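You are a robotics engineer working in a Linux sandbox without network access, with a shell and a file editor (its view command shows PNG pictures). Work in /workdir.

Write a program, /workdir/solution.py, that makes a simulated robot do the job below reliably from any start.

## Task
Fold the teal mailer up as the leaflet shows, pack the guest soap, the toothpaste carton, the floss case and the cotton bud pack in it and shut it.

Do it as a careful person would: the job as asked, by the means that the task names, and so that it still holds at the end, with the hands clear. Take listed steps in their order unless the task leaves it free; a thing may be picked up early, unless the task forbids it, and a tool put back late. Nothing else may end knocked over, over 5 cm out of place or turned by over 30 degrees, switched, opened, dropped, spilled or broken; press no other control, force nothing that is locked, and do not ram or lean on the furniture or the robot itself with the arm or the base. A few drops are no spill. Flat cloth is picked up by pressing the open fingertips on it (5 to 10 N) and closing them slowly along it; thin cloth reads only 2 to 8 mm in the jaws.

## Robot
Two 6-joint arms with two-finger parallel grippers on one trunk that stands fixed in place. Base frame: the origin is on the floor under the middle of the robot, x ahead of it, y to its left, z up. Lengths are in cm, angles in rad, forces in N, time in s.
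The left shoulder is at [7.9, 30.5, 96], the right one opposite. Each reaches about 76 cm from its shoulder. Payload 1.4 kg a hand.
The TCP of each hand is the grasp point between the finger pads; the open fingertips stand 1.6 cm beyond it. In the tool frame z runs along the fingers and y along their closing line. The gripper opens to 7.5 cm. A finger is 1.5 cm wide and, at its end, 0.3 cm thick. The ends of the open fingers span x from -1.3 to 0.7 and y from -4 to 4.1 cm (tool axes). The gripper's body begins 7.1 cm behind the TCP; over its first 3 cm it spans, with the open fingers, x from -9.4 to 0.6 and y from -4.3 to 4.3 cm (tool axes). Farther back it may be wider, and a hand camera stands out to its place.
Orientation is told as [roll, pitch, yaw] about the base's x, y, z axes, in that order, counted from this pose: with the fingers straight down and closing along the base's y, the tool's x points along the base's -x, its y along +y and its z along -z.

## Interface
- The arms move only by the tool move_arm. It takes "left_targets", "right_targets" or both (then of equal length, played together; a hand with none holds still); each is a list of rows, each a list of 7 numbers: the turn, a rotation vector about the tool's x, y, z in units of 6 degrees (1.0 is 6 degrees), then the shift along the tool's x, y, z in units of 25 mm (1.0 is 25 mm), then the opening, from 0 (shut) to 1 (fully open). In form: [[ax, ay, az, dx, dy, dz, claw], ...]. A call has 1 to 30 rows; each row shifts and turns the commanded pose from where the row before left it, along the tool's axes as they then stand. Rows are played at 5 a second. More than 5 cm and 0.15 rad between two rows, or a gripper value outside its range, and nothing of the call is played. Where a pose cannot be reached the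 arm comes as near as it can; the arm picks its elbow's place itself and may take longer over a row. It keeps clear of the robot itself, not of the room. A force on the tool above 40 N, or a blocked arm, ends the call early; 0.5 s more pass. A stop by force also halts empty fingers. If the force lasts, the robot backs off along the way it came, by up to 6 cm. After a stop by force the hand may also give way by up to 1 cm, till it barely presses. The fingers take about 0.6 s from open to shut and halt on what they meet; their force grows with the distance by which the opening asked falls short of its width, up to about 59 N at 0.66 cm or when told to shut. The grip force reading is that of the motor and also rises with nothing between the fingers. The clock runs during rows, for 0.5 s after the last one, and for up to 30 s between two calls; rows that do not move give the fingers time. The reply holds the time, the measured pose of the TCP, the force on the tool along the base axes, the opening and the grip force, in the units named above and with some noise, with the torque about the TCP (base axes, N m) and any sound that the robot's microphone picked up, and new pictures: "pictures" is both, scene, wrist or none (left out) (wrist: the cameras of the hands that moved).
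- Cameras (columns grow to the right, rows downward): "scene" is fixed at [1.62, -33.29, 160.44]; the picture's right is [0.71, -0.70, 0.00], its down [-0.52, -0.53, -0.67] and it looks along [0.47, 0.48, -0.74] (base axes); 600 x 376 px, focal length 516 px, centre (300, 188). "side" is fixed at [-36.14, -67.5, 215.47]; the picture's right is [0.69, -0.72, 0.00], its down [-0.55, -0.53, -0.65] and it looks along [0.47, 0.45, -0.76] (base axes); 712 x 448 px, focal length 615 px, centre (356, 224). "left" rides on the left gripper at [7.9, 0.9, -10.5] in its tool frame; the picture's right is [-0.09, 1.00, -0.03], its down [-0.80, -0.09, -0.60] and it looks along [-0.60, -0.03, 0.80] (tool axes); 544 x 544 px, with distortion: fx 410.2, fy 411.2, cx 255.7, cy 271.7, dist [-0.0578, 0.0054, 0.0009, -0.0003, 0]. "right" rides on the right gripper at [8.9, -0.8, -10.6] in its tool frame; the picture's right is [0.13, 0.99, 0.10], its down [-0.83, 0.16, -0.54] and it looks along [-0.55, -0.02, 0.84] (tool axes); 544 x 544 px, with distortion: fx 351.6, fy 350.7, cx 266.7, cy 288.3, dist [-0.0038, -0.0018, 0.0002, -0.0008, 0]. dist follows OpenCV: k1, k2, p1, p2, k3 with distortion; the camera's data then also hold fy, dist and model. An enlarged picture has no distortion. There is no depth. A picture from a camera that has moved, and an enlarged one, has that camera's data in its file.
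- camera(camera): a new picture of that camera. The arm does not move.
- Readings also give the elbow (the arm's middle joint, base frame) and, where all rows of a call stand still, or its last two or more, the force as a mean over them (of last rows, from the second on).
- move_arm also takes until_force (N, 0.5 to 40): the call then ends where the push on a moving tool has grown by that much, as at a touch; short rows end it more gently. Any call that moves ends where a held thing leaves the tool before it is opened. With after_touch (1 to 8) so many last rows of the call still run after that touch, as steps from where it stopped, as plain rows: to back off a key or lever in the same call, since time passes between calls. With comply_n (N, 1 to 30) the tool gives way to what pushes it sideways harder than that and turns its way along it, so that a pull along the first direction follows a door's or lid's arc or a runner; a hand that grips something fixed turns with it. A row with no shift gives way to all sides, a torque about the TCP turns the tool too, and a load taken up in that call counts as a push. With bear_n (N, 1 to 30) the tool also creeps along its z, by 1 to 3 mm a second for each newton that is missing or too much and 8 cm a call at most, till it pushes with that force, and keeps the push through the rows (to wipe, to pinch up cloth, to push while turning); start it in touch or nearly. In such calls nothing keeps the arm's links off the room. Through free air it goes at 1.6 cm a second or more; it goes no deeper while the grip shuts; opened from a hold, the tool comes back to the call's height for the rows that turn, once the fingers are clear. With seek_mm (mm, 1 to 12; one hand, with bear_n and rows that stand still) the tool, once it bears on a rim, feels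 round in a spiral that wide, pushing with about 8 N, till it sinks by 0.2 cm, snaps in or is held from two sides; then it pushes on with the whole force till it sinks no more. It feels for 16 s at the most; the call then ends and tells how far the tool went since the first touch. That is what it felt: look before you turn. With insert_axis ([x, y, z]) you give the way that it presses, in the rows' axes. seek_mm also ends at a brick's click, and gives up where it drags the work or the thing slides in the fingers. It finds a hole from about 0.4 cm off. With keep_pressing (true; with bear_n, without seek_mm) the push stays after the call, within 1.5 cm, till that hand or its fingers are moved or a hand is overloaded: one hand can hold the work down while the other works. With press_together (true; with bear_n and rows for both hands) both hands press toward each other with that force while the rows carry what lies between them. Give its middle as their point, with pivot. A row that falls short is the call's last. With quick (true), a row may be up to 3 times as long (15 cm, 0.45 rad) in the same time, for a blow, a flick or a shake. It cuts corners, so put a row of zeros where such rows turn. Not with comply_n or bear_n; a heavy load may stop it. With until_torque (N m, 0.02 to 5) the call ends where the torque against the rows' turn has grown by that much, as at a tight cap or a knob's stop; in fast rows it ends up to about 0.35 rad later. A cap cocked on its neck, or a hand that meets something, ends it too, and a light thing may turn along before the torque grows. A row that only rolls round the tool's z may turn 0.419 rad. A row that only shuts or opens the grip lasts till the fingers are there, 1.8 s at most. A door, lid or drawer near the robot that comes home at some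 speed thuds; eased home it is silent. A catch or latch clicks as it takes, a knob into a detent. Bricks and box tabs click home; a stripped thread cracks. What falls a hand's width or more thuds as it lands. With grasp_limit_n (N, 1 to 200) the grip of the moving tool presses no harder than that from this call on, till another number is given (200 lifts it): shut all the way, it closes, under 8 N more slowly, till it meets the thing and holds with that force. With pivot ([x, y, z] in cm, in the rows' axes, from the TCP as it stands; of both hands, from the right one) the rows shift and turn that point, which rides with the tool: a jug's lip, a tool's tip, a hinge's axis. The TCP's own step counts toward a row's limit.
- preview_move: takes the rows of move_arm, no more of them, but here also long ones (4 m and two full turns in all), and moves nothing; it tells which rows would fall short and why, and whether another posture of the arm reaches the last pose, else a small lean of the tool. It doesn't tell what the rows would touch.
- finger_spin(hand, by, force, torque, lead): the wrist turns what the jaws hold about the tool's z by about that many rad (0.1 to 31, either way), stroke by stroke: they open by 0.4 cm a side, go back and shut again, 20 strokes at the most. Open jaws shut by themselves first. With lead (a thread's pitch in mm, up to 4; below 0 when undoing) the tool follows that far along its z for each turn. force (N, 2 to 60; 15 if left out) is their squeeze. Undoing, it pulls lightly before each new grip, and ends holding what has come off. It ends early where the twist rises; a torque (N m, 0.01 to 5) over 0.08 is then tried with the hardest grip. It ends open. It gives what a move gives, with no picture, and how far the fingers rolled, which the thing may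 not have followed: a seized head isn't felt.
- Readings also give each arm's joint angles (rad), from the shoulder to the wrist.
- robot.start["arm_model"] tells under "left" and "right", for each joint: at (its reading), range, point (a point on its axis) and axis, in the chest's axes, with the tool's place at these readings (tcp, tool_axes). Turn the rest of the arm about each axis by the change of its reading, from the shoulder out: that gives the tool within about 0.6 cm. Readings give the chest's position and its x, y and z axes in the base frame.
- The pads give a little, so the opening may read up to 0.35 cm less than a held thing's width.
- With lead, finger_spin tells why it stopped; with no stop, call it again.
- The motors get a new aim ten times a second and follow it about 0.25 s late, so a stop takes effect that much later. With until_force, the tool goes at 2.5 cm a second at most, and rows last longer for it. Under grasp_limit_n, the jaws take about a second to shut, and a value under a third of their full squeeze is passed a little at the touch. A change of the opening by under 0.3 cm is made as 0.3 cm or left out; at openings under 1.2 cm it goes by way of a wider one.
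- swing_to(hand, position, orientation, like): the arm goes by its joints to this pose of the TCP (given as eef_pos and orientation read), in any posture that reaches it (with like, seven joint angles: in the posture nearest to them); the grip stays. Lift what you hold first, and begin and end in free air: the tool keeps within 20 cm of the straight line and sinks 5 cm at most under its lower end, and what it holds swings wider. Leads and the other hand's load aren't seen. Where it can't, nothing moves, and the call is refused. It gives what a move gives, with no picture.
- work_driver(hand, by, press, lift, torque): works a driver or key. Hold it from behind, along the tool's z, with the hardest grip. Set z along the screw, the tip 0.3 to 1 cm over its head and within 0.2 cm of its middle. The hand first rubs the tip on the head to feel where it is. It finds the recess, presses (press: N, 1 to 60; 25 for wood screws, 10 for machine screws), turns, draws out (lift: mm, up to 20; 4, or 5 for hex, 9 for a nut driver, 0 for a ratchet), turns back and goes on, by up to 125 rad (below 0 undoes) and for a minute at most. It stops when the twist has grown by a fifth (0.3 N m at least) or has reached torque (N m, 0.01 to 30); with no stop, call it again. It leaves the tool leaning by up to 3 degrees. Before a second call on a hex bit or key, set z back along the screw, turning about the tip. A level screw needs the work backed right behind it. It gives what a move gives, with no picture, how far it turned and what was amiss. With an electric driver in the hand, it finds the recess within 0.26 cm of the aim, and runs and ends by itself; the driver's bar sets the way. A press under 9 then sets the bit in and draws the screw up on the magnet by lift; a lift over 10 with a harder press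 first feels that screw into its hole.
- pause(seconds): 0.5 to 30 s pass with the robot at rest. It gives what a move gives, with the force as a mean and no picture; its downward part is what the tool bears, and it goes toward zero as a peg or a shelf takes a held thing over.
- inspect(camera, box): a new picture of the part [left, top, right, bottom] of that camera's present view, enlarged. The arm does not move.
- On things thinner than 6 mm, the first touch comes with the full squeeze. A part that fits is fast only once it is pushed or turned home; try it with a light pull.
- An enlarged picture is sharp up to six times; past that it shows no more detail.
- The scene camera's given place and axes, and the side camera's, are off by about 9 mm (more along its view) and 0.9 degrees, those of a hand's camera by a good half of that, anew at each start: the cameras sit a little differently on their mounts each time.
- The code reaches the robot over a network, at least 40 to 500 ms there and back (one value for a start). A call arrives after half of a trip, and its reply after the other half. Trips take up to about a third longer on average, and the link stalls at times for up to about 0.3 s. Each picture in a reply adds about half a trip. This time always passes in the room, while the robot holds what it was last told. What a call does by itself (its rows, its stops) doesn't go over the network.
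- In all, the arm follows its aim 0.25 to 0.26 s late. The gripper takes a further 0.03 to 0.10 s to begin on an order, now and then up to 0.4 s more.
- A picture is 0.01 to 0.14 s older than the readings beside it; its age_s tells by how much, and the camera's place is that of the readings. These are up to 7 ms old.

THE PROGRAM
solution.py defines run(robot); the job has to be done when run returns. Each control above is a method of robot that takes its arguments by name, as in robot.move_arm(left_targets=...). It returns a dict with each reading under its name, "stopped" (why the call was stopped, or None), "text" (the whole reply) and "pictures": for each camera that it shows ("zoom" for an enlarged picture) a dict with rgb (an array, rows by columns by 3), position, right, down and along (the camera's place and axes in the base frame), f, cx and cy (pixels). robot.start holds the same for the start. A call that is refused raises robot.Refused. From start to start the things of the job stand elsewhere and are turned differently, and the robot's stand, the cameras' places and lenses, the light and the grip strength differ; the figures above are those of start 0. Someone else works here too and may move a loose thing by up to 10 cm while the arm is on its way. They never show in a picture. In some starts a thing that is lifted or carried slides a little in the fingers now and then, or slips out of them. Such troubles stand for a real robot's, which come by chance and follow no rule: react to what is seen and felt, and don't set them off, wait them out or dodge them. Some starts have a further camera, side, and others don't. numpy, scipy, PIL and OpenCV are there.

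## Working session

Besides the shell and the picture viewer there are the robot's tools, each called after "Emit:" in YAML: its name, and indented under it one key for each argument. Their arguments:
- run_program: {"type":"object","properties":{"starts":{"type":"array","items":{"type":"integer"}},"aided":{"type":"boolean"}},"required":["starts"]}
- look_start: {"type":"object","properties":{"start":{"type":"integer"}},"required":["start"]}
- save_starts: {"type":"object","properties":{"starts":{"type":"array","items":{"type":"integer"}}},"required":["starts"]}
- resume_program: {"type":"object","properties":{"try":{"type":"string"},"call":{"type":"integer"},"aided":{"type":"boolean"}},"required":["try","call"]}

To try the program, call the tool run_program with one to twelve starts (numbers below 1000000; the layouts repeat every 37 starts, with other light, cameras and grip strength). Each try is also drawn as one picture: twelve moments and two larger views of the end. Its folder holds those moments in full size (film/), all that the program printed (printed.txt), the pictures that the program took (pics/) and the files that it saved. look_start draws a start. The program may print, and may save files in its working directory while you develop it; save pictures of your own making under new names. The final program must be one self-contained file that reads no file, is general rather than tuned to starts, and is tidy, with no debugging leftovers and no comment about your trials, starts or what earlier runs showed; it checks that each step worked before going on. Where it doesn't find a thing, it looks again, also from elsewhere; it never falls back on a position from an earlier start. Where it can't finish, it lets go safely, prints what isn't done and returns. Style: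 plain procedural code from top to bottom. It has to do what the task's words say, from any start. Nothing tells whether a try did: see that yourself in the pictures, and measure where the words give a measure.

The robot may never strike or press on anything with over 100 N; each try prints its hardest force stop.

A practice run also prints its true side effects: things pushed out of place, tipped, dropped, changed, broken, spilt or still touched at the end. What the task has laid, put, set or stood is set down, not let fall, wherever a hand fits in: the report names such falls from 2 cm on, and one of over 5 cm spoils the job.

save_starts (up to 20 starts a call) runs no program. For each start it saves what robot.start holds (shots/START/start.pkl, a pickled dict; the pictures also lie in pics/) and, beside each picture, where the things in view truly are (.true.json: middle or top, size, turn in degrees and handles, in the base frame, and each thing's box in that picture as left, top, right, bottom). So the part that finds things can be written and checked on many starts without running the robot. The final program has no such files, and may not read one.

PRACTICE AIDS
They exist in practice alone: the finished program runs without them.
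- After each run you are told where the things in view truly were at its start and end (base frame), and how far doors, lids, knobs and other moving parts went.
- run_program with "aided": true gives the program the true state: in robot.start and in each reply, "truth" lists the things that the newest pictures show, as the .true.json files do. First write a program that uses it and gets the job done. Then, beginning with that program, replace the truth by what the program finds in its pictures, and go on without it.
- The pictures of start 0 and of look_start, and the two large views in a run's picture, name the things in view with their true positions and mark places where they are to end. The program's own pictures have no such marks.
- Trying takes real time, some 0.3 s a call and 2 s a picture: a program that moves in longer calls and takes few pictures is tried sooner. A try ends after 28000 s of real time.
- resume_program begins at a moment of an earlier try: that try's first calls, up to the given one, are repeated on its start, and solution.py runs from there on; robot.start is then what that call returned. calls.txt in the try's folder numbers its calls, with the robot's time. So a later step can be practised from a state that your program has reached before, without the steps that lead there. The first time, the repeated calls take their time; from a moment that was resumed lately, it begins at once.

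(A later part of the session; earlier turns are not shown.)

```bash
cd /workdir; cat src/80_walls.py src/82_sides.py src/84_lid.py src/90_dev.py dev/lib.py
```

```text
# ---------------------------------------------------------------- the front and back walls
# The blank lies across the robot for these steps, with one hand on either end of it.

def ends():
    """The hands at the blank's front and at its back, and the side of it that is nearer to the robot."""
    return ("left", "right", 1) if S.box[0, 0] < 0 else ("right", "left", -1)


def lift_edge(hand, name, along):
    for attempt in range(5):
        if S.angles[name] > 5.5:
            return
        hinge = hinge_of(name, along)
        prise(hand, hinge, hinge.length, 14 + attempt, 27)
        look('prised')
    raise Failed(f"the {name}'s edge does not come up")


def raise_front_edge():
    front, back, near = ends()
    pin(back, stance(near, 210, 40, -90), at(3 * near, 1, 0.45), 23)
    lift_edge(front, "front", 4 * near)
    unpin()
    travel(back, park_joints(back))


def crease_flap():
    front, back, near = ends()
    pin(front, stance(near, 150, 42, 90), at(2 * near, 15, 0.45), 23)
    look('pinned')
    lift_edge(back, "flap", 2 * near)
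    hinge, angle = hinge_of("flap", 2 * near), S.angles["flap"]
    R = flat_on(back, spot(hinge, 0, 4), -hinge.flat, 48)
    slip_under(back, hinge, R, angle, hinge.length)
    go(back, *[pushing(back, hinge, R, a, 4.1, 1.1) for a in span(angle, 132)], pace=0.7, rest=1)
    press_on(back, hinge, R, 134, 4.1, 1.1, 4, 2)
    look('over')
    go(back, *[pushing(back, hinge, R, a, 4.1, 0) for a in span(130, 50)], pace=1.2)
    unpin()


def fold_back():
    front, back, near = ends()
    pin(front, stance(near, 180, 32, 90), at(3 * near, -2.5, 0.45), 20)
    for _ in range(5):
        look('back?')
        hinge, angle = hinge_of("back", 3 * near), S.angles["back"]
        R = flat_on(back, spot(hinge, 0, 18), -hinge.flat, 45)
        if angle > 40:
            break
        root = hinge_of("flap", 3 * near)
        slope = polar(hinge, root.centre)[1]
        if slope < 7:
            T = placed(flat_on(back, root.centre, -hinge.flat, 90 - S.angles["flap"] - slope), spot(root, S.angles["flap"], 2.0, 0))
            way = [swung(hinge, a) @ T for a in np.linspace(0, 40, 6)]
            reach(back, T, 0.4)
            set_grip(back, 0.0, grasp_limit_n=20)
            go(back, *way, pace=1.5, rest=2)
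            go(back, *way[-2:1:-1], pace=1.5)
            set_grip(back, 0.4, grasp_limit_n=200)
            withdraw(back, 6)
        else:
            reach(back, placed(R, spot(hinge, slope - 6, 19.5, 0)), 0.0, 2)
            go(back, placed(R, spot(hinge, max(1, slope - 9), 16, 0)), pace=1)
            go(back, *[pushing(back, hinge, R, a, 16, 1.1) for a in span(slope, 108)], pace=1.5, rest=1)
            go(back, *[pushing(back, hinge, R, a, 16, 0) for a in span(104, 42)], pace=2.5)
    else:
        raise Failed("the back wall does not come up")

    def axes(a):
        return flat_on(back, spot(hinge, 0, 6), -hinge.flat, np.interp(a, (55, 100), (68, 45)))

    go(back, placed(axes(angle), spot(hinge, angle, 11, -3.5)), placed(axes(angle), spot(hinge, angle, 4.9, -0.8)), pace=1.5)
    go(back, *[pushing(back, hinge, axes(a), a, 4.9, np.interp(a, (angle, 95, 110), (0.3, 1.2, 2.4))) for a in span(angle, 136)], pace=0.7, rest=1)
    press_on(back, hinge, R, 147, 4.8, 2.4, 6, 15)
    look('over')
    go(back, *[pushing(back, hinge, R, a, 4.9, 0) for a in span(140, 70)], pace=1.2)
    withdraw(back)
    unpin()


def fold_front():
    front, back, near = ends()
    travel(front, park_joints(front))
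    look('back')
    pin(back, stance(near, 185, 20, 190), at(5.5 * near, 1.0, 0.45), 23)
    look('pinned')
    hinge, angle = hinge_of("front", 2.5 * near), S.angles["front"]
    R = flat_on(front, spot(hinge, 0, 4), -hinge.flat, 48)
    slip_under(front, hinge, R, angle, hinge.length)
    go(front, *[pushing(front, hinge, R, a, 4.7, 1.1) for a in span(angle, 136)], pace=0.7, rest=1)
    press_on(front, hinge, R, 147, 4.7, 1.1, 5, 15)
    look('over')
    go(front, *[pushing(front, hinge, R, a, 4.7, 0) for a in span(140, 70)], pace=1.2)
    withdraw(front)
    unpin()




# ---------------------------------------------------------------- the ears and the side walls
# The mailer faces the robot from here on, so each hand has one side of it.

def hold_floor(hand):
    side = S.arm[hand].side
    pin(hand, stance(side, 80, 35, 55), at(-5 * side, 0, 0.45), 14)


def fold_ear(hand, wall, hold=0):
    name, side = f"{hand} {wall} ear", -S.arm[hand].side
    hinge, angle = hinge_of(name, 7.6 if wall == "back" else -7.6), S.angles[name]
    stances = ((90, 140), (50, 40), (180, 105)) if wall == "back" else ((170, 165), (40, 28), (145, 200))

    def axes(a):
        return stance(side, *[np.interp(a, (0, 160), pair) for pair in stances])

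    def aim(a, share):
        return pushing(hand, hinge, axes(a), a, 4.5, share, -0.55)

    reach(hand, placed(axes(angle), spot(hinge, angle, 4.5, -2.0)), 0.0, 4)
    go(hand, aim(angle - 5, 0), *[aim(a, 1.1) for a in span(angle, 172)], pace=0.7, rest=4)
    for _ in range(hold): call("pause", seconds=30)
    cheat('over', cam=hand)
    go(hand, *[aim(a, 0) for a in span(170, 70)], pace=1.2)
    withdraw(hand, 5)


def square_wall(hand, wall):
    """Set a wall upright by its ear."""
    side, end, before = -S.arm[hand].side, 1 if wall == "back" else -1, S.angles[wall]
    hinge, T = hinge_of(wall), placed(stance(side, 90, 35 + 10 * end, 90), at(9.85 * side, 2.2 * end, 3.2))
    reach(hand, swung(hinge, before - 90) @ T, 0.4, 5)
    set_grip(hand, 0.0, grasp_limit_n=8)
    go(hand, *[swung(hinge, a - 90) @ T for a in span(before, 92)], bearing_on(hand, swung(hinge, 4) @ T, -2 * UP), pace=0.4, rest=2)
    cheat('squaring', cam=hand); show(hand)
    go(hand, where(hand))
    set_grip(hand, 0.4, grasp_limit_n=200)
    withdraw(hand, 6)


def rolling(hand, turned):
    """Aim and opening of a hand whose inner pad has turned the inner wall so far, while its outer pad backs the outer wall."""
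    side = -S.arm[hand].side
    hinge = hinge_of(hand + " outer", np.interp(turned, (150, 230), (-0.3, 0.4)))
    outer = min(90, turned - 20)
    rim = outer + np.interp(turned - outer, (20, 60, 125), (8, 35, 96))
    radius = np.interp(turned, (30, 70, 185, 238), (4.5, 2.8, 2.8, 5.3))
    place = spot(hinge, turned, radius, -HALF) + 6.09 * outward(hinge, outer) + 0.68 * outward(hinge, rim)
    lean, forward = np.interp(turned, (110, 180, 225, 240), (48, 30, 10, 0)), np.interp(turned, (60, 150, 230), (0, 20, 30))
    R = S.box[:3, :3] @ turn((0, side, 0), lean) @ tool((0, 0, 0), 90, forward, 90)[:3, :3]
    gap = (np.interp(turned, (112, 130, 170, 195), (2.0, 1.2, 1.0, HALF)) + (hinge.centre - place) @ hinge.flat) / math.cos(math.radians(lean))
    gap = min(gap, 7.5) if turned > 112 else np.interp(turned, (75, 108), (0, 5.2))
    pad = np.array([TIP[0], side * gap / 2, TIP[2]])
    force = np.interp(turned, (100, 118, 200, 238), (1.4, 4.0, 4.0, 1.0)) * outward(hinge, turned + 90) - np.interp(turned, (180, 210, 238), (0, 3, 1)) * hinge.flat
    return bearing_on(hand, placed(R, place, pad), force, pad), gap / 7.5


def roll_wall(hand):
    """Raise a side wall, roll it over the ears and squeeze its tabs across the floor into their slots."""
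    side = -S.arm[hand].side
    edge = apply(panel_poses(S.box, S.angles)[hand + " inner"], (23.2 * side, 0, 0))
    hinge = hinge_of(hand + " outer", -0.3)
    radius, angle = polar(hinge, edge)
    slip_under(hand, hinge, stance(side, 90, 48, 180), angle, radius)
    aims, openings = zip(*[rolling(hand, a) for a in span(30, 240, 8)])
    go(hand, *aims, grip=openings, pace=0.8, rest=1)
    look('rolled')
    R = stance(side, 90, 30, 90)
    for squeeze in (12, 24, 36, 200, 200):
        go(hand, placed(R, at((10.48 - min(width(hand), 2.8) / 2) * side, 0.4, 1.2)), grip=0.0, rest=2, grasp_limit_n=squeeze)
        note('   squeeze', squeeze, width(hand))
        if width(hand) < 1.1:
            break
    T = placed(R, at(10.05 * side, 0.4, 1.2))
    go(hand, T, grasp_limit_n=5, rest=1)
    go(hand, bearing_on(hand, T, -8 * UP), pace=0.7, rest=2)
    look('down')
    go(hand, where(hand))
    set_grip(hand, 0.4, grasp_limit_n=200)
    withdraw(hand, 7)


def press_rim(hand):
    side = -S.arm[hand].side
    T = placed(stance(side, 180, 20, 90), at(9.65 * side, 0, 6.6))
    reach(hand, shifted(T, UP), 0.0, 2)
    go(hand, T, bearing_on(hand, T, -4 * UP), pace=0.5, rest=1)
    for force in (8, 12, 16, 20):
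        go(hand, bearing_on(hand, T, -force * UP), pace=0.7, rest=1)
        show(hand); cheat(force, cam=hand)
    go(hand, bearing_on(hand, T, -10 * UP), T, shifted(T, 2 * UP), pace=1)


# ---------------------------------------------------------------- the lid

def hold_front(hand):
    side = S.arm[hand].side

    def grip():
        return placed(stance(side, 0, 20, 0), at(-3 * side, -5.9, 2.0))

    reach(hand, grip(), 0.35, 6)
    set_grip(hand, 0.0, grasp_limit_n=30)
    S.box = upright(41, 0, S.box[2, 3], -90)
    go(hand, shifted(grip(), 0.3 * UP), grip(), pace=0.7, rest=1)
    go(hand, bearing_on(hand, grip(), -12 * UP), pace=0.7, rest=1)


def fold_wing(hand, top):
    name, side = hand + " wing", -S.arm[hand].side
    angle, lid = S.angles[name], S.angles["lid"]

    def hinge(a):
        return hinge_of(name, 17.8, lid=lid + np.interp(a, (0, 12, 60, 90, 150), (0, 12, 12, 4, -11)))

    def axes(a):
        return stance(side, *[np.interp(a, (40, 165), pair) for pair in ((135, 60), (60, 60), (180, 133))])

    def aim(a, share):
        return pushing(hand, hinge(a), axes(a), a, 4.3, share, -0.6)

    reach(hand, placed(axes(angle), spot(hinge(angle), angle, 4.3, -2.2)), 0.0, 3)
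    go(hand, aim(angle - 5, 0), *[aim(a, 1.1) for a in span(angle, top)], pace=0.7, rest=4)
    cheat('over', cam=hand)
    go(hand, *[aim(a, 0) for a in span(top, 62)], pace=1.2)
    withdraw(hand, 5)


def crease_lid(hand):
    side, hinge, angle = -S.arm[hand].side, hinge_of("lid"), S.angles["lid"]

    def axes(a):
        return stance(side, *[np.interp(a, (-20, 60), pair) for pair in ((160, 165), (55, 35), (165, 140))])

    reach(hand, placed(axes(angle), spot(hinge, angle, 9.5, -2.2)), 0.0, 4)
    go(hand, *[pushing(hand, hinge, axes(a), a, 9.5, 1.1) for a in span(angle, 80)], pace=1.2, rest=1)
    call("pause", seconds=10)
    look('over')
    go(hand, *[pushing(hand, hinge, axes(a), a, 9.5, 0) for a in span(80, 25)], pace=1.5)
    withdraw(hand, 5)


def straddling(hand, lid, flap, share, inside=-0.2):
    """Aim and opening of a hand with one fingertip on the lid and the other on the flap."""
    top, front = hinge_of("lid"), hinge_of("flap", lid=lid)
    on_lid, on_flap = spot(top, lid, 7.9, inside), spot(front, flap, 3.5, inside)
    y = unit(on_lid - on_flap) * S.arm[hand].side
    x = turn(y, -30) @ (-S.arm[hand].side * S.box[:3, 0])
    force = share * (front.moment / 3.5 * outward(front, flap + 90) + 0.6 * top.moment / 7.9 * outward(top, lid + 90))
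    return bearing_on(hand, placed(np.c_[x, y, cross(x, y)], (on_lid + on_flap) / 2), force), np.linalg.norm(on_lid - on_flap) / 7.5


def tuck_flap(hand):
    lid, flap = S.angles["lid"], S.angles["flap"]
    reach(hand, *straddling(hand, lid, flap, 0, -1.0), 3)
    for way in ((lid, flap, 0), (lid + 2, 92, 0.4), (max(lid + 3, 52), 114, 0.65), (63, 114, 0.65), (69, 107, 0.6)):
        aim, opening = straddling(hand, *way)
        go(hand, aimed(hand), aim, grip=(S.arm[hand].grip, opening), pace=0.5, rest=1)
        look(str(way), (0, 0, 8), 16); cheat('', cam=hand); show(hand)
    aim, opening = straddling(hand, 69, 100, 0, -1.0)
    go(hand, aim, grip=opening, pace=0.7)
    withdraw(hand, 4)


def press_lid(hand):
    side, hinge, angle = -S.arm[hand].side, hinge_of("lid"), S.angles["lid"]
    R = stance(side, 170, 25, 130)
    reach(hand, placed(R, spot(hinge, angle, 10.2, -2)), 0.0, 3)
    go(hand, *[pushing(hand, hinge, R, a, 10.2, 1.5) for a in span(angle, 90)], pace=0.7, rest=1)
    for share in (3, 5, 8):
        go(hand, pushing(hand, hinge, R, 90, 10.2, share), pace=0.7, rest=1)
        look(str(share), (0, 0, 8), 16); show(hand)
    call("pause", seconds=20)
    go(hand, *[pushing(hand, hinge, R, a, 10.2, 0) for a in (92, 75)], pace=0.7)
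    withdraw(hand, 5)


# ---------------------------------------------------------------- dev harness
import pickle, base64, zlib, traceback, os
np.set_printoptions(precision=2, suppress=True, linewidth=200)
DEV = SimpleNamespace(n=0, log=[], snaps={})
SHORT = {'front wall': 'front', 'back wall': 'back', 'tuck flap': 'flap', 'lid': 'lid'}
for _s in ('left ', 'right '):
    SHORT.update({_s + a: _s + b for a, b in (('front ear', 'front ear'), ('back ear', 'back ear'), ('outer wall', 'outer'), ('wall top', 'rim'), ('inner wall', 'inner'), ('lid wing', 'wing'))})
def _slim(o):
    if isinstance(o, dict): return {k: (np.zeros(v.shape, np.uint8) if k == 'rgb' else _slim(v)) for k, v in o.items()}
    if isinstance(o, SimpleNamespace): return SimpleNamespace(**_slim(vars(o)))
    if isinstance(o, list): return [_slim(v) for v in o]
    return o
def state(): return _slim({k: v for k, v in vars(S).items() if k != 'robot'})
def call(name, **arguments):
    DEV.n += 1
    reply = getattr(S.robot, name)(**arguments)
    if "left_eef_pos" in reply:
        S.reply, S.balls = reply, {}
        if reply['stopped'] or any('reach' in k for k in reply): print('  !!', DEV.n, reply['stopped'], [str(reply[k])[:200] for k in reply if 'reach' in k])
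        extra = [f'{k}: {reply[k]}' for k in reply if any(w in k for w in ('sound', 'hear', 'microphone'))]
        if extra: print('  ~~', DEV.n, extra)
    S.clicks = getattr(S, 'clicks', 0) + str(reply.get('heard')).count('click')
    e = dict(n=DEV.n, name=name, reply=reply if not reply.get('pictures') else dict(reply), last={k: v for k, v in S.reply.items() if k != 'pictures'}, aim={h: a.aim_joints for h, a in S.arm.items()})
    if reply.get('pictures'):
        e['state'] = {k: v for k, v in state().items() if k != 'reply'}
        e['reply']['pictures'] = {c: dict(p, rgb=None, png=cv2.imencode('.png', p['rgb'])[1]) for c, p in reply['pictures'].items()}
    DEV.log.append(e); DEV.last = reply
    return reply
def mark(tag):
    DEV.snaps[tag] = (DEV.n, zlib.compress(pickle.dumps(state())))
    print(f'== {tag}: call {DEV.n} t={S.reply["time_s"]}')
def truth(r=None):
    r = r or DEV.last
    t = r.get('truth') or []
    m = [x for x in t if x['name'] == 'teal mailer']
    return (m[0] if m else None), {SHORT[x['name'][12:]]: x['now'] for x in t if 'now' in x}
def peek(tag='', cam='scene', at=None, size=26, only=None):
    if cam in S.fixed:
        fx = S.fixed[cam]; p = fx.picture; H, W = p['rgb'].shape[:2]
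        c = apply(S.box, (0, 3, 3) if at is None else at)
        u = project(p, fx.pose, c); r = p['f'] * size / np.linalg.norm(c - fx.pose[:3, 3])
        box = [int(max(0, u[0] - r)), int(max(0, u[1] - r * H / W)), int(min(W, u[0] + r)), int(min(H, u[1] + r * H / W))]
        r = call('inspect', camera=cam, box=box)
    else: r = call('camera', camera=cam)
    m, a = truth(r); DEV.log[-1]['tag'] = tag
    print(f'[{DEV.n}] {tag}', m and (m['centre'], m['yaw'], m['tilt']), brief({k: v for k, v in a.items() if abs(v - S.angles.get(k, 0)) > 0.6 or k in (only or ())}))
    return m, a
def show(hand, tag=''):
    T, A = where(hand), aimed(hand); t = apply(T, TIP)
    print(f'   {tag} {hand[0]} tip', apply(inv(S.box), t) + [0, 0, HALF], 'lag', S.box[:3, :3].T @ (t - apply(A, TIP)), np.degrees(rotvec(T[:3, :3] @ A[:3, :3].T)), 'F', S.box[:3, :3].T @ S.reply[hand + '_ft_force'], 'w', width(hand))
def run(robot):
    try:
        if RESUME:
            DEV.n = RESUME[0]; vars(S).update(pickle.loads(zlib.decompress(base64.b64decode(RESUME[1])))); S.robot = robot
            if 'left_eef_pos' in robot.start: S.reply = robot.start
            DEV.last = robot.start
            S.balls = {}; S.held = getattr(S, 'held', None)
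            if not hasattr(S, 'angles'): S.angles = {}
        main(robot)
    except Exception:
        print(traceback.format_exc()[-1500:])
    finally:
        pickle.dump(DEV.log, open('log.pkl', 'wb')); pickle.dump(DEV.snaps, open('snaps.pkl', 'wb'))
def P(x, y, z): return apply(S.box, (x, y, z - HALF))
def V(x, y, z): return S.box[:3, :3] @ np.array([x, y, z], float)
def mt(x, y, z, facing, lean=0, toward=0, point=TIP):
    y0 = yaw_of(S.box); return tool(P(x, y, z), facing + y0, lean, toward + y0, point)
def cheat(tag='', at=None, size=22, cam=None, only=None):
    cam = cam or max(S.fixed, key=lambda c: seen_share(c, apply(S.box, (0, 3, 3) if at is None else at)))
    m, a = peek(tag, cam, at, size, only)
    if m:
        if not hasattr(S, 'gauge'): S.gauge = S.box[:3, 3] - m['centre']
        S.box = upright(m['centre'][0] + S.gauge[0], m['centre'][1] + S.gauge[1], S.box[2, 3], m['yaw'])
    S.angles.update(a); return a
def seen_share(c, X):
    b = np.vstack([arm_balls(h, S.arm[h].aim_joints, S.arm[h].grip) for h in HANDS]); e = S.fixed[c].pose[:3, 3]
    pts = X + np.array([(i, j, 0) for i in (-8, 0, 8) for j in (-8, 0, 8)]); d = pts - e; d /= np.linalg.norm(d, axis=1)[:, None]
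    v = b[:, :3] - e; t = v @ d.T
    return (np.sqrt(np.maximum((v * v).sum(1)[:, None] - t * t, 0)) > b[:, 3:]).all(0).sum()
def clear(hand, tag=''):
    arm = S.arm[hand]; q = motor_angles(hand); b = arm_balls(hand, q, arm.grip)
    g = panel_gaps(b[2 * len(FINGER_BALLS):], panel_poses(S.box, S.angles)); k = min(g, key=g.get)
    print(f'   {tag} {hand[0]} body-{k} {g[k]:.1f} mate {gaps(hand, q, arm.grip)[1]:.1f} room {solve(arm, aimed(hand), q)[1]:.2f}')
def brief(a): return ' '.join(f"{k.replace('right ', 'R').replace('left ', 'L').replace(' ear', 'E')}={v:.1f}" for k, v in sorted(a.items()))
def look(tag='', at=None, size=22): return cheat(tag, at, size)
def force(hand): return S.box[:3, :3].T @ S.reply[hand + '_ft_force']
def carry(target):
    for _ in range(4):
        if abs(wrap(yaw_of(target) - yaw_of(S.box))) < 7 and np.linalg.norm((target[:3, 3] - S.box[:3, 3])[:2]) < 2.5: return
        best = None
        for hand in HANDS:
            for sign in (1, -1):
                hinge = Hinge('flap', 0); a = S.angles['flap']; z, y = -hinge.out(a), sign * hinge.out(a + 90)
                G = placed(np.c_[cross(y, z), y, z], hinge.spot(a, 2.8, 0)); rel = inv(S.box) @ G
                q, room = posture(hand, G @ pose(p=(0, 0, -5))); share = 0
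                if room < 0.1 or gaps(hand, q, 0.5)[4] < 0.5: continue
                for t in np.linspace(0, 1, 11):
                    q, room = solve(S.arm[hand], blend(S.box, target, t) @ rel, q)
                    if room < 0.15 or gaps(hand, q, 0)[4] < 0.5: break
                    share = t
                print('   option', hand, sign, share)
                if best is None or share > best[0]: best = share, hand, rel
        share, hand, rel = best
        park(other(hand)); reach(hand, S.box @ rel, 0.5); set_grip(hand, 0.0, grasp_limit_n=20); print('w', width(hand))
        way = [blend(S.box, target, t) for t in np.linspace(0, share, 9)]
        go(hand, *[shifted(T @ rel, 0.6 * UP) for T in way], way[-1] @ rel, pace=1.2, rest=2); S.box = way[-1]
        set_grip(hand, 0.5, grasp_limit_n=200); withdraw(hand); look('carried')
def note(*a, **k): print(*a, **k)
```

```bash
cd /workdir; for f in dev/x40.py dev/x41.py dev/x42.py dev/x43.py dev/x44.py dev/x45.py dev/x46.py dev/dry.py dev/lay.py dev/off.py dev/pics.py dev/trace.py dev/tv.py; do echo "#### $f"; cat $f; done; ls runs | tail -5; ls shots/0 shots/0/pics
```

```text
#### dev/x40.py
def main(robot):
    hand = 'left'; side = -1
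    edge = apply(panel_poses(S.box, S.angles)[hand + " inner"], (23.2 * side, 0, 0))
    hinge = Hinge(hand + " outer", -0.3)
    radius, angle = hinge.polar(edge)
    slip_under(hand, hinge, stance(side, 90, 48, 180), angle, radius); mark('under')
    aims, openings = zip(*[rolling(hand, a) for a in span(30, 240, 8)])
    go(hand, *aims, grip=openings, pace=0.8, rest=1)
    look('rolled')
    R = stance(side, 90, 30, 90)
    go(hand, placed(R, at(9.6 * side, 0.4, 2.0)), grip=1.5 / 7.5, rest=2, grasp_limit_n=200); look('closed'); print(width(hand))
    R = stance(side, 90, 48, 90)
    go(hand, placed(R, at(9.9 * side, 3.8, 2.6)), grip=1.0 / 7.5, rest=2, pace=0.7); look('tilted', (-10, 0, 4), 10); show(hand); mark('tilted')
    T = placed(R, at(9.9 * side, 3.8, 1.2))
    for f in (0, 5, 10, 15, 20):
        go(hand, bearing_on(hand, T, -f * UP, np.array([0.5, 0, -7])), pace=0.7, rest=1); look(f, (-10, 0, 4), 10); show(hand)
    go(hand, T, pace=0.7); set_grip(hand, 0.4); withdraw(hand, 7); look('out')
#### dev/x41.py
def clamp_ears(hand):
    side = -S.arm[hand].side
    T = placed(stance(side, 90, 28, 90), at(9.9 * side, 0.2, 0.6))
    reach(hand, shifted(T, 1.4 * UP), 0.6, 6)
    set_grip(hand, 0.0, grasp_limit_n=6); look('pinched'); print(width(hand))
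    go(hand, T, bearing_on(hand, T, -16 * UP), pace=0.6, rest=1)
    S.pin = SimpleNamespace(hand=hand, pose=T, force=16)
def main(robot):
    hand = 'left'; travel(hand, park_joints(hand))
    unpin(); clamp_ears('right'); look('clamped'); show('right'); mark('clamped')
    prise(hand, Hinge(hand + ' rim', 0), 6.74, 10, 36, 2); look('prised'); cheat('', cam=hand); mark('prised')
    roll_wall(hand); look('out'); mark('out')
#### dev/x42.py
def main(robot):
    g = S.gauge; T = tool((45 + g[0], 27.2 + g[1], S.table + 0.4), -3); reach('left', T, 0.7); set_grip('left', 0, grasp_limit_n=6)
    T2 = tool((45, 48, S.table + 0.4), 0); go('left', shifted(T, 3 * UP), shifted(T2, 3 * UP), T2, pace=1.5); set_grip('left', 0.7, grasp_limit_n=200); withdraw('left', 10); mark('staged')
    holds = [0, 1, 4, 0]
    for hand in ('right', 'left'):
        hold_floor(other(hand)); look('pinned')
        for wall in ('back', 'front'):
            fold_ear(hand, wall, holds.pop(0)); look(wall); cheat('', cam=hand)
        if hand == 'right': travel(hand, park_joints(hand)); unpin(); travel(other(hand), park_joints(other(hand)))
    look('ears'); mark('ears')
    for wall in ('back', 'front'):
        square_wall(hand, wall); look('squared')
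    mark('squared')
    prise(hand, Hinge(hand + ' rim', 0), 6.74, 10, 36, 2); look('prised'); cheat('', cam=hand); mark('prised')
    roll_wall(hand); look('out'); mark('out')
#### dev/x43.py
def main(robot):
    hand = 'left'
    for wall in ('back', 'front'):
        square_wall(hand, wall); look('squared')
    mark('squared')
    roll_wall(hand); look('out'); mark('out')
#### dev/x44.py
def main(robot):
    travel('left', park_joints('left')); unpin(); travel('right', park_joints('right')); look('end'); mark('leftside')
    hand = 'right'
    hold_floor(other(hand)); look('pinned')
    prise(hand, Hinge(hand + ' rim', 0), 6.74, 10, 36, 2); look('prised')
    roll_wall(hand); look('out')
    travel(hand, park_joints(hand)); unpin(); travel(other(hand), park_joints(other(hand))); look('end'); mark('sides')
    for hand in ('right', 'left'):
        o = other(hand)
        hold_front(o); look('held', (0, 5, 10), 16)
        fold_wing(hand, 178); cheat('', cam=hand)
        travel(hand, park_joints(hand))
        let_go(o, 0.35); look('free', (0, 5, 10), 16)
        travel(o, park_joints(o))
    look('end'); mark('wings')
#### dev/x45.py
def main(robot):
    hand, o = 'right', 'left'
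    tuck_flap(hand); S.angles['lid'] = 70; look('released', (0, 0, 8), 16); mark('tucked')
    press_lid(hand); look('pressed', (0, 0, 8), 16); unpin(); call('pause', seconds=20); look('end', (0, 0, 8), 16); print(brief(S.angles))
#### dev/x46.py
def main(robot):
    hand = 'right'; side = 1
    for x in (9.7, 9.4):
        T = placed(stance(side, 180, 20, 90), at(x * side, 0, 6.6))
        reach(hand, shifted(T, UP), 0.0, 2)
        go(hand, T, bearing_on(hand, T, -4 * UP), pace=0.5, rest=1)
        for force in (12, 25):
            go(hand, bearing_on(hand, T, -force * UP), pace=0.7, rest=1)
            show(hand); cheat(force, cam=hand, only=('right rim',))
        go(hand, bearing_on(hand, T, -10 * UP), T, shifted(T, 2 * UP), pace=1); cheat('', cam=hand, only=('right rim',))
    travel(hand, posture(hand, mt(-2, -3, 14, 10, 20, 30))[0], 1.0); cheat('', cam=hand)
    r = call('inspect', camera=hand, box=[130, 60, 410, 340])
#### dev/dry.py
"""dry run of solution.py (dev build) with an ideal robot"""
import sys,pickle,zlib,base64,traceback,io,contextlib
G={}; exec(open('/workdir/solution.py').read(),G); S=G['S']; np=G['np']
vars(S).update(pickle.loads(zlib.decompress(base64.b64decode(G['RESUME'][1])))); S.balls={}
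def call(name,**a):
    for h,arm in S.arm.items():
        T=G['chain'](arm,arm.aim_joints)[0]; q=np.zeros(7); q[G['JOINTS']]=arm.aim_joints
        S.reply.update({h+'_eef_pos':T[:3,3],h+'_orientation':G['Rotation'].from_matrix(T[:3,:3]@G['TOOL_DOWN']).as_euler('xyz'),h+'_joint angles':q,h+'_gripper_width':max(0.3,7.5*arm.grip)})
    S.reply['stopped']=None; S.balls={}
    for h in S.arm:
        if h+'_targets' in a:
            g=G['gaps'](h,S.arm[h].aim_joints,S.arm[h].grip)
            if g[1]<1.5 or g[4]<0: print('TIGHT',h,g,traceback.extract_stack()[-5].name,file=sys.stderr)
    return S.reply
G['call']=call; G['cheat']=lambda *a,**k:S.angles; G['peek']=lambda *a,**k:(None,S.angles)
try:
    with contextlib.redirect_stdout(io.StringIO()): G['main'](None)
    print('dry ok')
except Exception as e:
    print('DRY FAIL',repr(e),[f'{f.name}:{f.lineno}' for f in traceback.extract_tb(e.__traceback__)][1:])
#### dev/lay.py
exec(open('/workdir/dev/off.py').read())
import json
def things(s):
    names={}
    for f in glob.glob(f'/workdir/shots/{s}/pics/*.true.json'):
        t=json.load(open(f))
        for x in (t if isinstance(t,list) else t['things']): names[x['name']]=x
    return names
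if __name__=='__main__':
  ims=[]
  for s in range(20):
    st=pickle.load(open(f'/workdir/shots/{s}/start.pkl','rb')); T=things(s); z=T['teal mailer']['centre'][2]; cell=0.36
    acc=None
    for c in ('scene','side'):
        if c not in st['pictures']: continue
        p=st['pictures'][c]; im=p['rgb'].astype(np.float32); im=np.clip(im*min(2.5,200/np.percentile(im,90)),1,255).astype(np.uint8)
        v=top_view(p,camera_pose(p),im,z,(10,-70),(240,390),cell)
        acc=v if acc is None else np.where(acc.sum(2,keepdims=True)>0,acc,v)
    acc=np.ascontiguousarray(acc)
    for n,x in T.items():
        if 'mailer' in n: continue
        c=np.array(x['centre'][:2]); R=turn(UP,x['yaw'])[:2,:2]; pts=c+(np.array([(1,1),(1,-1),(-1,-1),(-1,1)])*x['size'][:2]/2)@R.T
        cv2.polylines(acc,[((pts-(10,-70))/cell)[:,::-1].astype(np.int32)],True,(255,0,0),1)
    ims.append(np.ascontiguousarray(acc[::-1,::-1]))
  sys.path.insert(0,'/workdir'); from mont import mont
  mont(ims,'/workdir/m.png',5,1.0,[str(i) for i in range(20)])
#### dev/off.py
import sys,glob,pickle,zlib,itertools
RESUME=None
exec(''.join(open(f).read() for f in sorted(glob.glob('/workdir/src/*.py')))+open('/workdir/dev/lib.py').read())
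def load(run,tag):
    d=glob.glob(f'/workdir/runs/{run}*')[0]; n,b=pickle.load(open(d+'/snaps.pkl','rb'))[tag]; vars(S).update(pickle.loads(zlib.decompress(b))); S.balls={}
def score(hand,T,states,skip=('floor',),grip=0.0,mate=None):
    q,room=posture(hand,T)
    if room<0: return -9,room,''
    b=arm_balls(hand,q,grip); best=(99,'')
    nf=2*len(FINGER_BALLS)
    for a in states:
        P_=panel_poses(S.box,a)
        g=panel_gaps(b[:-6],{k:v for k,v in P_.items() if k not in skip}); g.update({k+'*':v for k,v in panel_gaps(b[nf:-6],{k:v for k,v in P_.items() if k in skip}).items()})
        k=min(g,key=g.get)
        if g[k]<best[0]: best=(g[k],k)
    t=(b[nf:,2]-b[nf:,3]).min()-S.table
    if t<best[0]: best=(t,'table')
    t=body_gap(b[:-6])
    if t<best[0]: best=(t,'trunk')
    if mate is not None:
        t=min(ball_gap(b,m) for m in mate)
        if t<best[0]: best=(t,'mate')
    return best[0],room,best[1]
def search(hand,tips,states,skip=('floor',),facings=range(0,360,20),leans=(0,15,25,35,45),towards=range(0,360,30),top=8,**k):
    out=[]
    for tip in tips:
        for f in facings:
            for l in leans:
                for t in (towards if l else (0,)):
                    g,room,w=score(hand,mt(*tip,f,l,t),states,skip,**k)
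                    if room>0.15: out.append((round(float(g),1),round(float(room),2),w,tip,f,l,t))
    out.sort(reverse=True)
    for o in out[:top]: print(o)
def mates(hand,poses,grip=0.0): return [arm_balls(hand,posture(hand,T)[0],grip) for T in poses]
def sc(hand,T,states,**k):
    g,r,w=score(hand,T,states,**k); return f'{g:.1f}/{r:.2f}/{w}'
def sweep(hand,name,along,radius,axes,angles,A,mate=None,extra=lambda a:{}):
    out=[]
    for a in angles:
        S.angles=dict(A); S.angles[name]=a; S.angles.update(extra(a)); h=Hinge(name,along); T=placed(axes(a),h.spot(a,radius,-0.6))
        g,r,w=score(hand,T,[S.angles],skip=(name,),mate=mate); q=posture(hand,T)[0]
        own=panel_gaps(arm_balls(hand,q,0)[:2*len(FINGER_BALLS)],panel_poses(S.box,S.angles))[name]
        out.append(f'{a}:{g:.1f}{w.replace("right ","").replace("left ","L")}/{r:.1f}/{own:.1f}')
    print(' '.join(out))
#### dev/pics.py
import sys,glob,pickle,cv2,numpy as np
sys.path.insert(0,'/workdir')
from mont import mont
d=sorted(glob.glob(f'/workdir/runs/{sys.argv[1]}*'))[-1]; L=pickle.load(open(d+'/log.pkl','rb'))
cols=int(sys.argv[2]) if len(sys.argv)>2 else 4; sc=float(sys.argv[3]) if len(sys.argv)>3 else 0.7
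sel=[int(a) for a in sys.argv[4:]]
ims=[];lab=[]
for e in L:
    for c,p in (e['reply'].get('pictures') or {}).items():
        if len(sel)==2 and not sel[0]<=e['n']<=sel[1]: continue
        if len(sel) not in(0,2) and e['n'] not in sel: continue
        if not sel and 'tag' not in e: continue
        im=cv2.imdecode(p['png'],1)[...,::-1].astype(np.float32); im=np.clip(im*min(2.2,215/np.percentile(im,98)),0,255).astype(np.uint8)
        ims.append(np.ascontiguousarray(im)); lab.append(f"{e['n']} {e.get('tag',c)}")
mont(ims,'/workdir/m.png',cols,sc,lab)
#### dev/trace.py
import sys,glob,pickle,numpy as np
exec(''.join(open(f).read() for f in sorted(glob.glob('/workdir/src/[0-8]*.py'))))
np.set_printoptions(precision=2,suppress=True,linewidth=200)
d=sorted(glob.glob(f'/workdir/runs/{sys.argv[1]}*'))[-1]; L=pickle.load(open(d+'/log.pkl','rb'))
h=sys.argv[2]; a,b=int(sys.argv[3]),int(sys.argv[4])
sts=[e for e in L if 'state' in e]
for e in L:
    if not a<=e['n']<=b or e['name']!='move_arm': continue
    st=([x for x in sts if x['n']<=e['n']] or sts)[-1 if any(x['n']<=e['n'] for x in sts) else 0]['state']; arm=st['arm'][h]; r=e['last']; B=st['box']
    q=solve_chain(arm,read_pose(r,h),np.array(r[h+'_joint angles'])[JOINTS])[0]
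    T,A=true_pose(arm,q),true_pose(arm,e['aim'][h]); t=apply(T,TIP)
    print(e['n'],r['time_s'],'tip',apply(inv(B),t)+[0,0,HALF],'lag',B[:3,:3].T@(t-apply(A,TIP)),'F',B[:3,:3].T@r[h+'_ft_force'],'w',r[h+'_gripper_width'],'dq',np.degrees(q-e['aim'][h]))
#### dev/tv.py
"""offline test of the tracker on old logs"""
exec(open('/workdir/dev/off.py').read()); import time
sys.path.insert(0,'/workdir'); from mont import mont
rng=np.random.default_rng(0); ims=[]; lab=[]; errs={}
def draw(v,box,ang):
    im=v.lens['rgb'].astype(np.float32); im=np.clip(im*min(2.2,215/np.percentile(im,98)),0,255).astype(np.uint8)[...,::-1].copy()
    e=edges_in(v,box,ang)
    for u in e.uv: cv2.circle(im,(int(u[0]+.5),int(u[1]+.5)),1,(0,0,255),-1)
    return im
for run in sys.argv[1:]:
    L=pickle.load(open(glob.glob(f'/workdir/runs/{run}*')[0]+'/log.pkl','rb')); groups=[]
    for e in L:
        if 'state' not in e: continue
        if groups and groups[-1][-1]['n']==e['n']-1: groups[-1].append(e)
        else: groups.append([e])
    for g in groups:
        vars(S).update(g[0]['state']); S.reply=g[0]['last']; S.table_tone=getattr(S,'table_tone',{}); views=[]; true=dict(S.angles); m=None
        for e in g:
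            (c,p),=e['reply']['pictures'].items(); p['rgb']=cv2.imdecode(p['png'],1)
            if c=='zoom': c=min(S.fixed,key=lambda k:np.linalg.norm(S.fixed[k].stated[:3,3]-p['position'])); cam=S.fixed[c].pose@inv(S.fixed[c].stated)@camera_pose(p)
            else: cam=hand_camera(c)
            views.append(with_doubt(make_view(c,p,cam))); mm,a=truth(e['reply']); m=mm or m; true.update(a)
        if m is None: continue
        true={k:true.get(k,0.) for k in PANELS}; B=upright(m['centre'][0]+S.gauge[0],m['centre'][1]+S.gauge[1],S.box[2,3],m['yaw'])
        folded=[k for k in PANELS if abs(true[k]-S.angles.get(k,0))>15]; S.loose={k for k in PANELS if abs(true[k])>3 and not any(w in k for w in ('rim','inner','outer'))}|{k for k in PANELS if 'inner' in k and 3<true[k]<40}
        if true['left rim']>75: S.loose-={'front','back','left front ear','left back ear'}
        if true['right rim']>75: S.loose-={'right front ear','right back ear'}
        folded=[k for k in folded if 'rim' not in k]
        S.angles={k:true[k]+(rng.normal(0,15) if k in folded else rng.normal(0,5) if k in S.loose else 0) for k in PANELS}; S.box=B@upright(*rng.normal(0,.3,2),0,rng.normal(0,1.5))
        t=time.time(); q,box,ang=interpret(views,folded,0); d=inv(B)@box
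        err={k:ang[k]-true[k] for k in PANELS}
        for k in set(folded)|S.loose: errs.setdefault(k.split()[-1],[]).append(err[k])
        bad={k:v for k,v in err.items() if abs(v)>4}
        print(run,g[0]['n'],''.join(v.name[:2] for v in views),f'q{q:.2f} t{time.time()-t:.1f}',d[:2,3],f'{yaw_of(d):.1f}',brief(bad))
        if bad or q<0.3: ims+=[draw(v,box,ang) for v in views]; lab+=[f"{run} {g[0]['n']}"]*len(views)
print({k:(round(np.median(v),1),round(np.percentile(np.abs(v),80),1)) for k,v in errs.items()})
if ims: mont(ims[:8],'/workdir/m.png',4,0.7,lab[:8])
066_start12
067_start12
068_start12
069_start12
070_start12
shots/0:
pics
start.pkl

shots/0/pics:
000_left.json
000_left.png
000_left.true.json
000_right.json
000_right.png
000_right.true.json
000_scene.json
000_scene.png
000_scene.true.json
000_side.json
000_side.png
000_side.true.json
```

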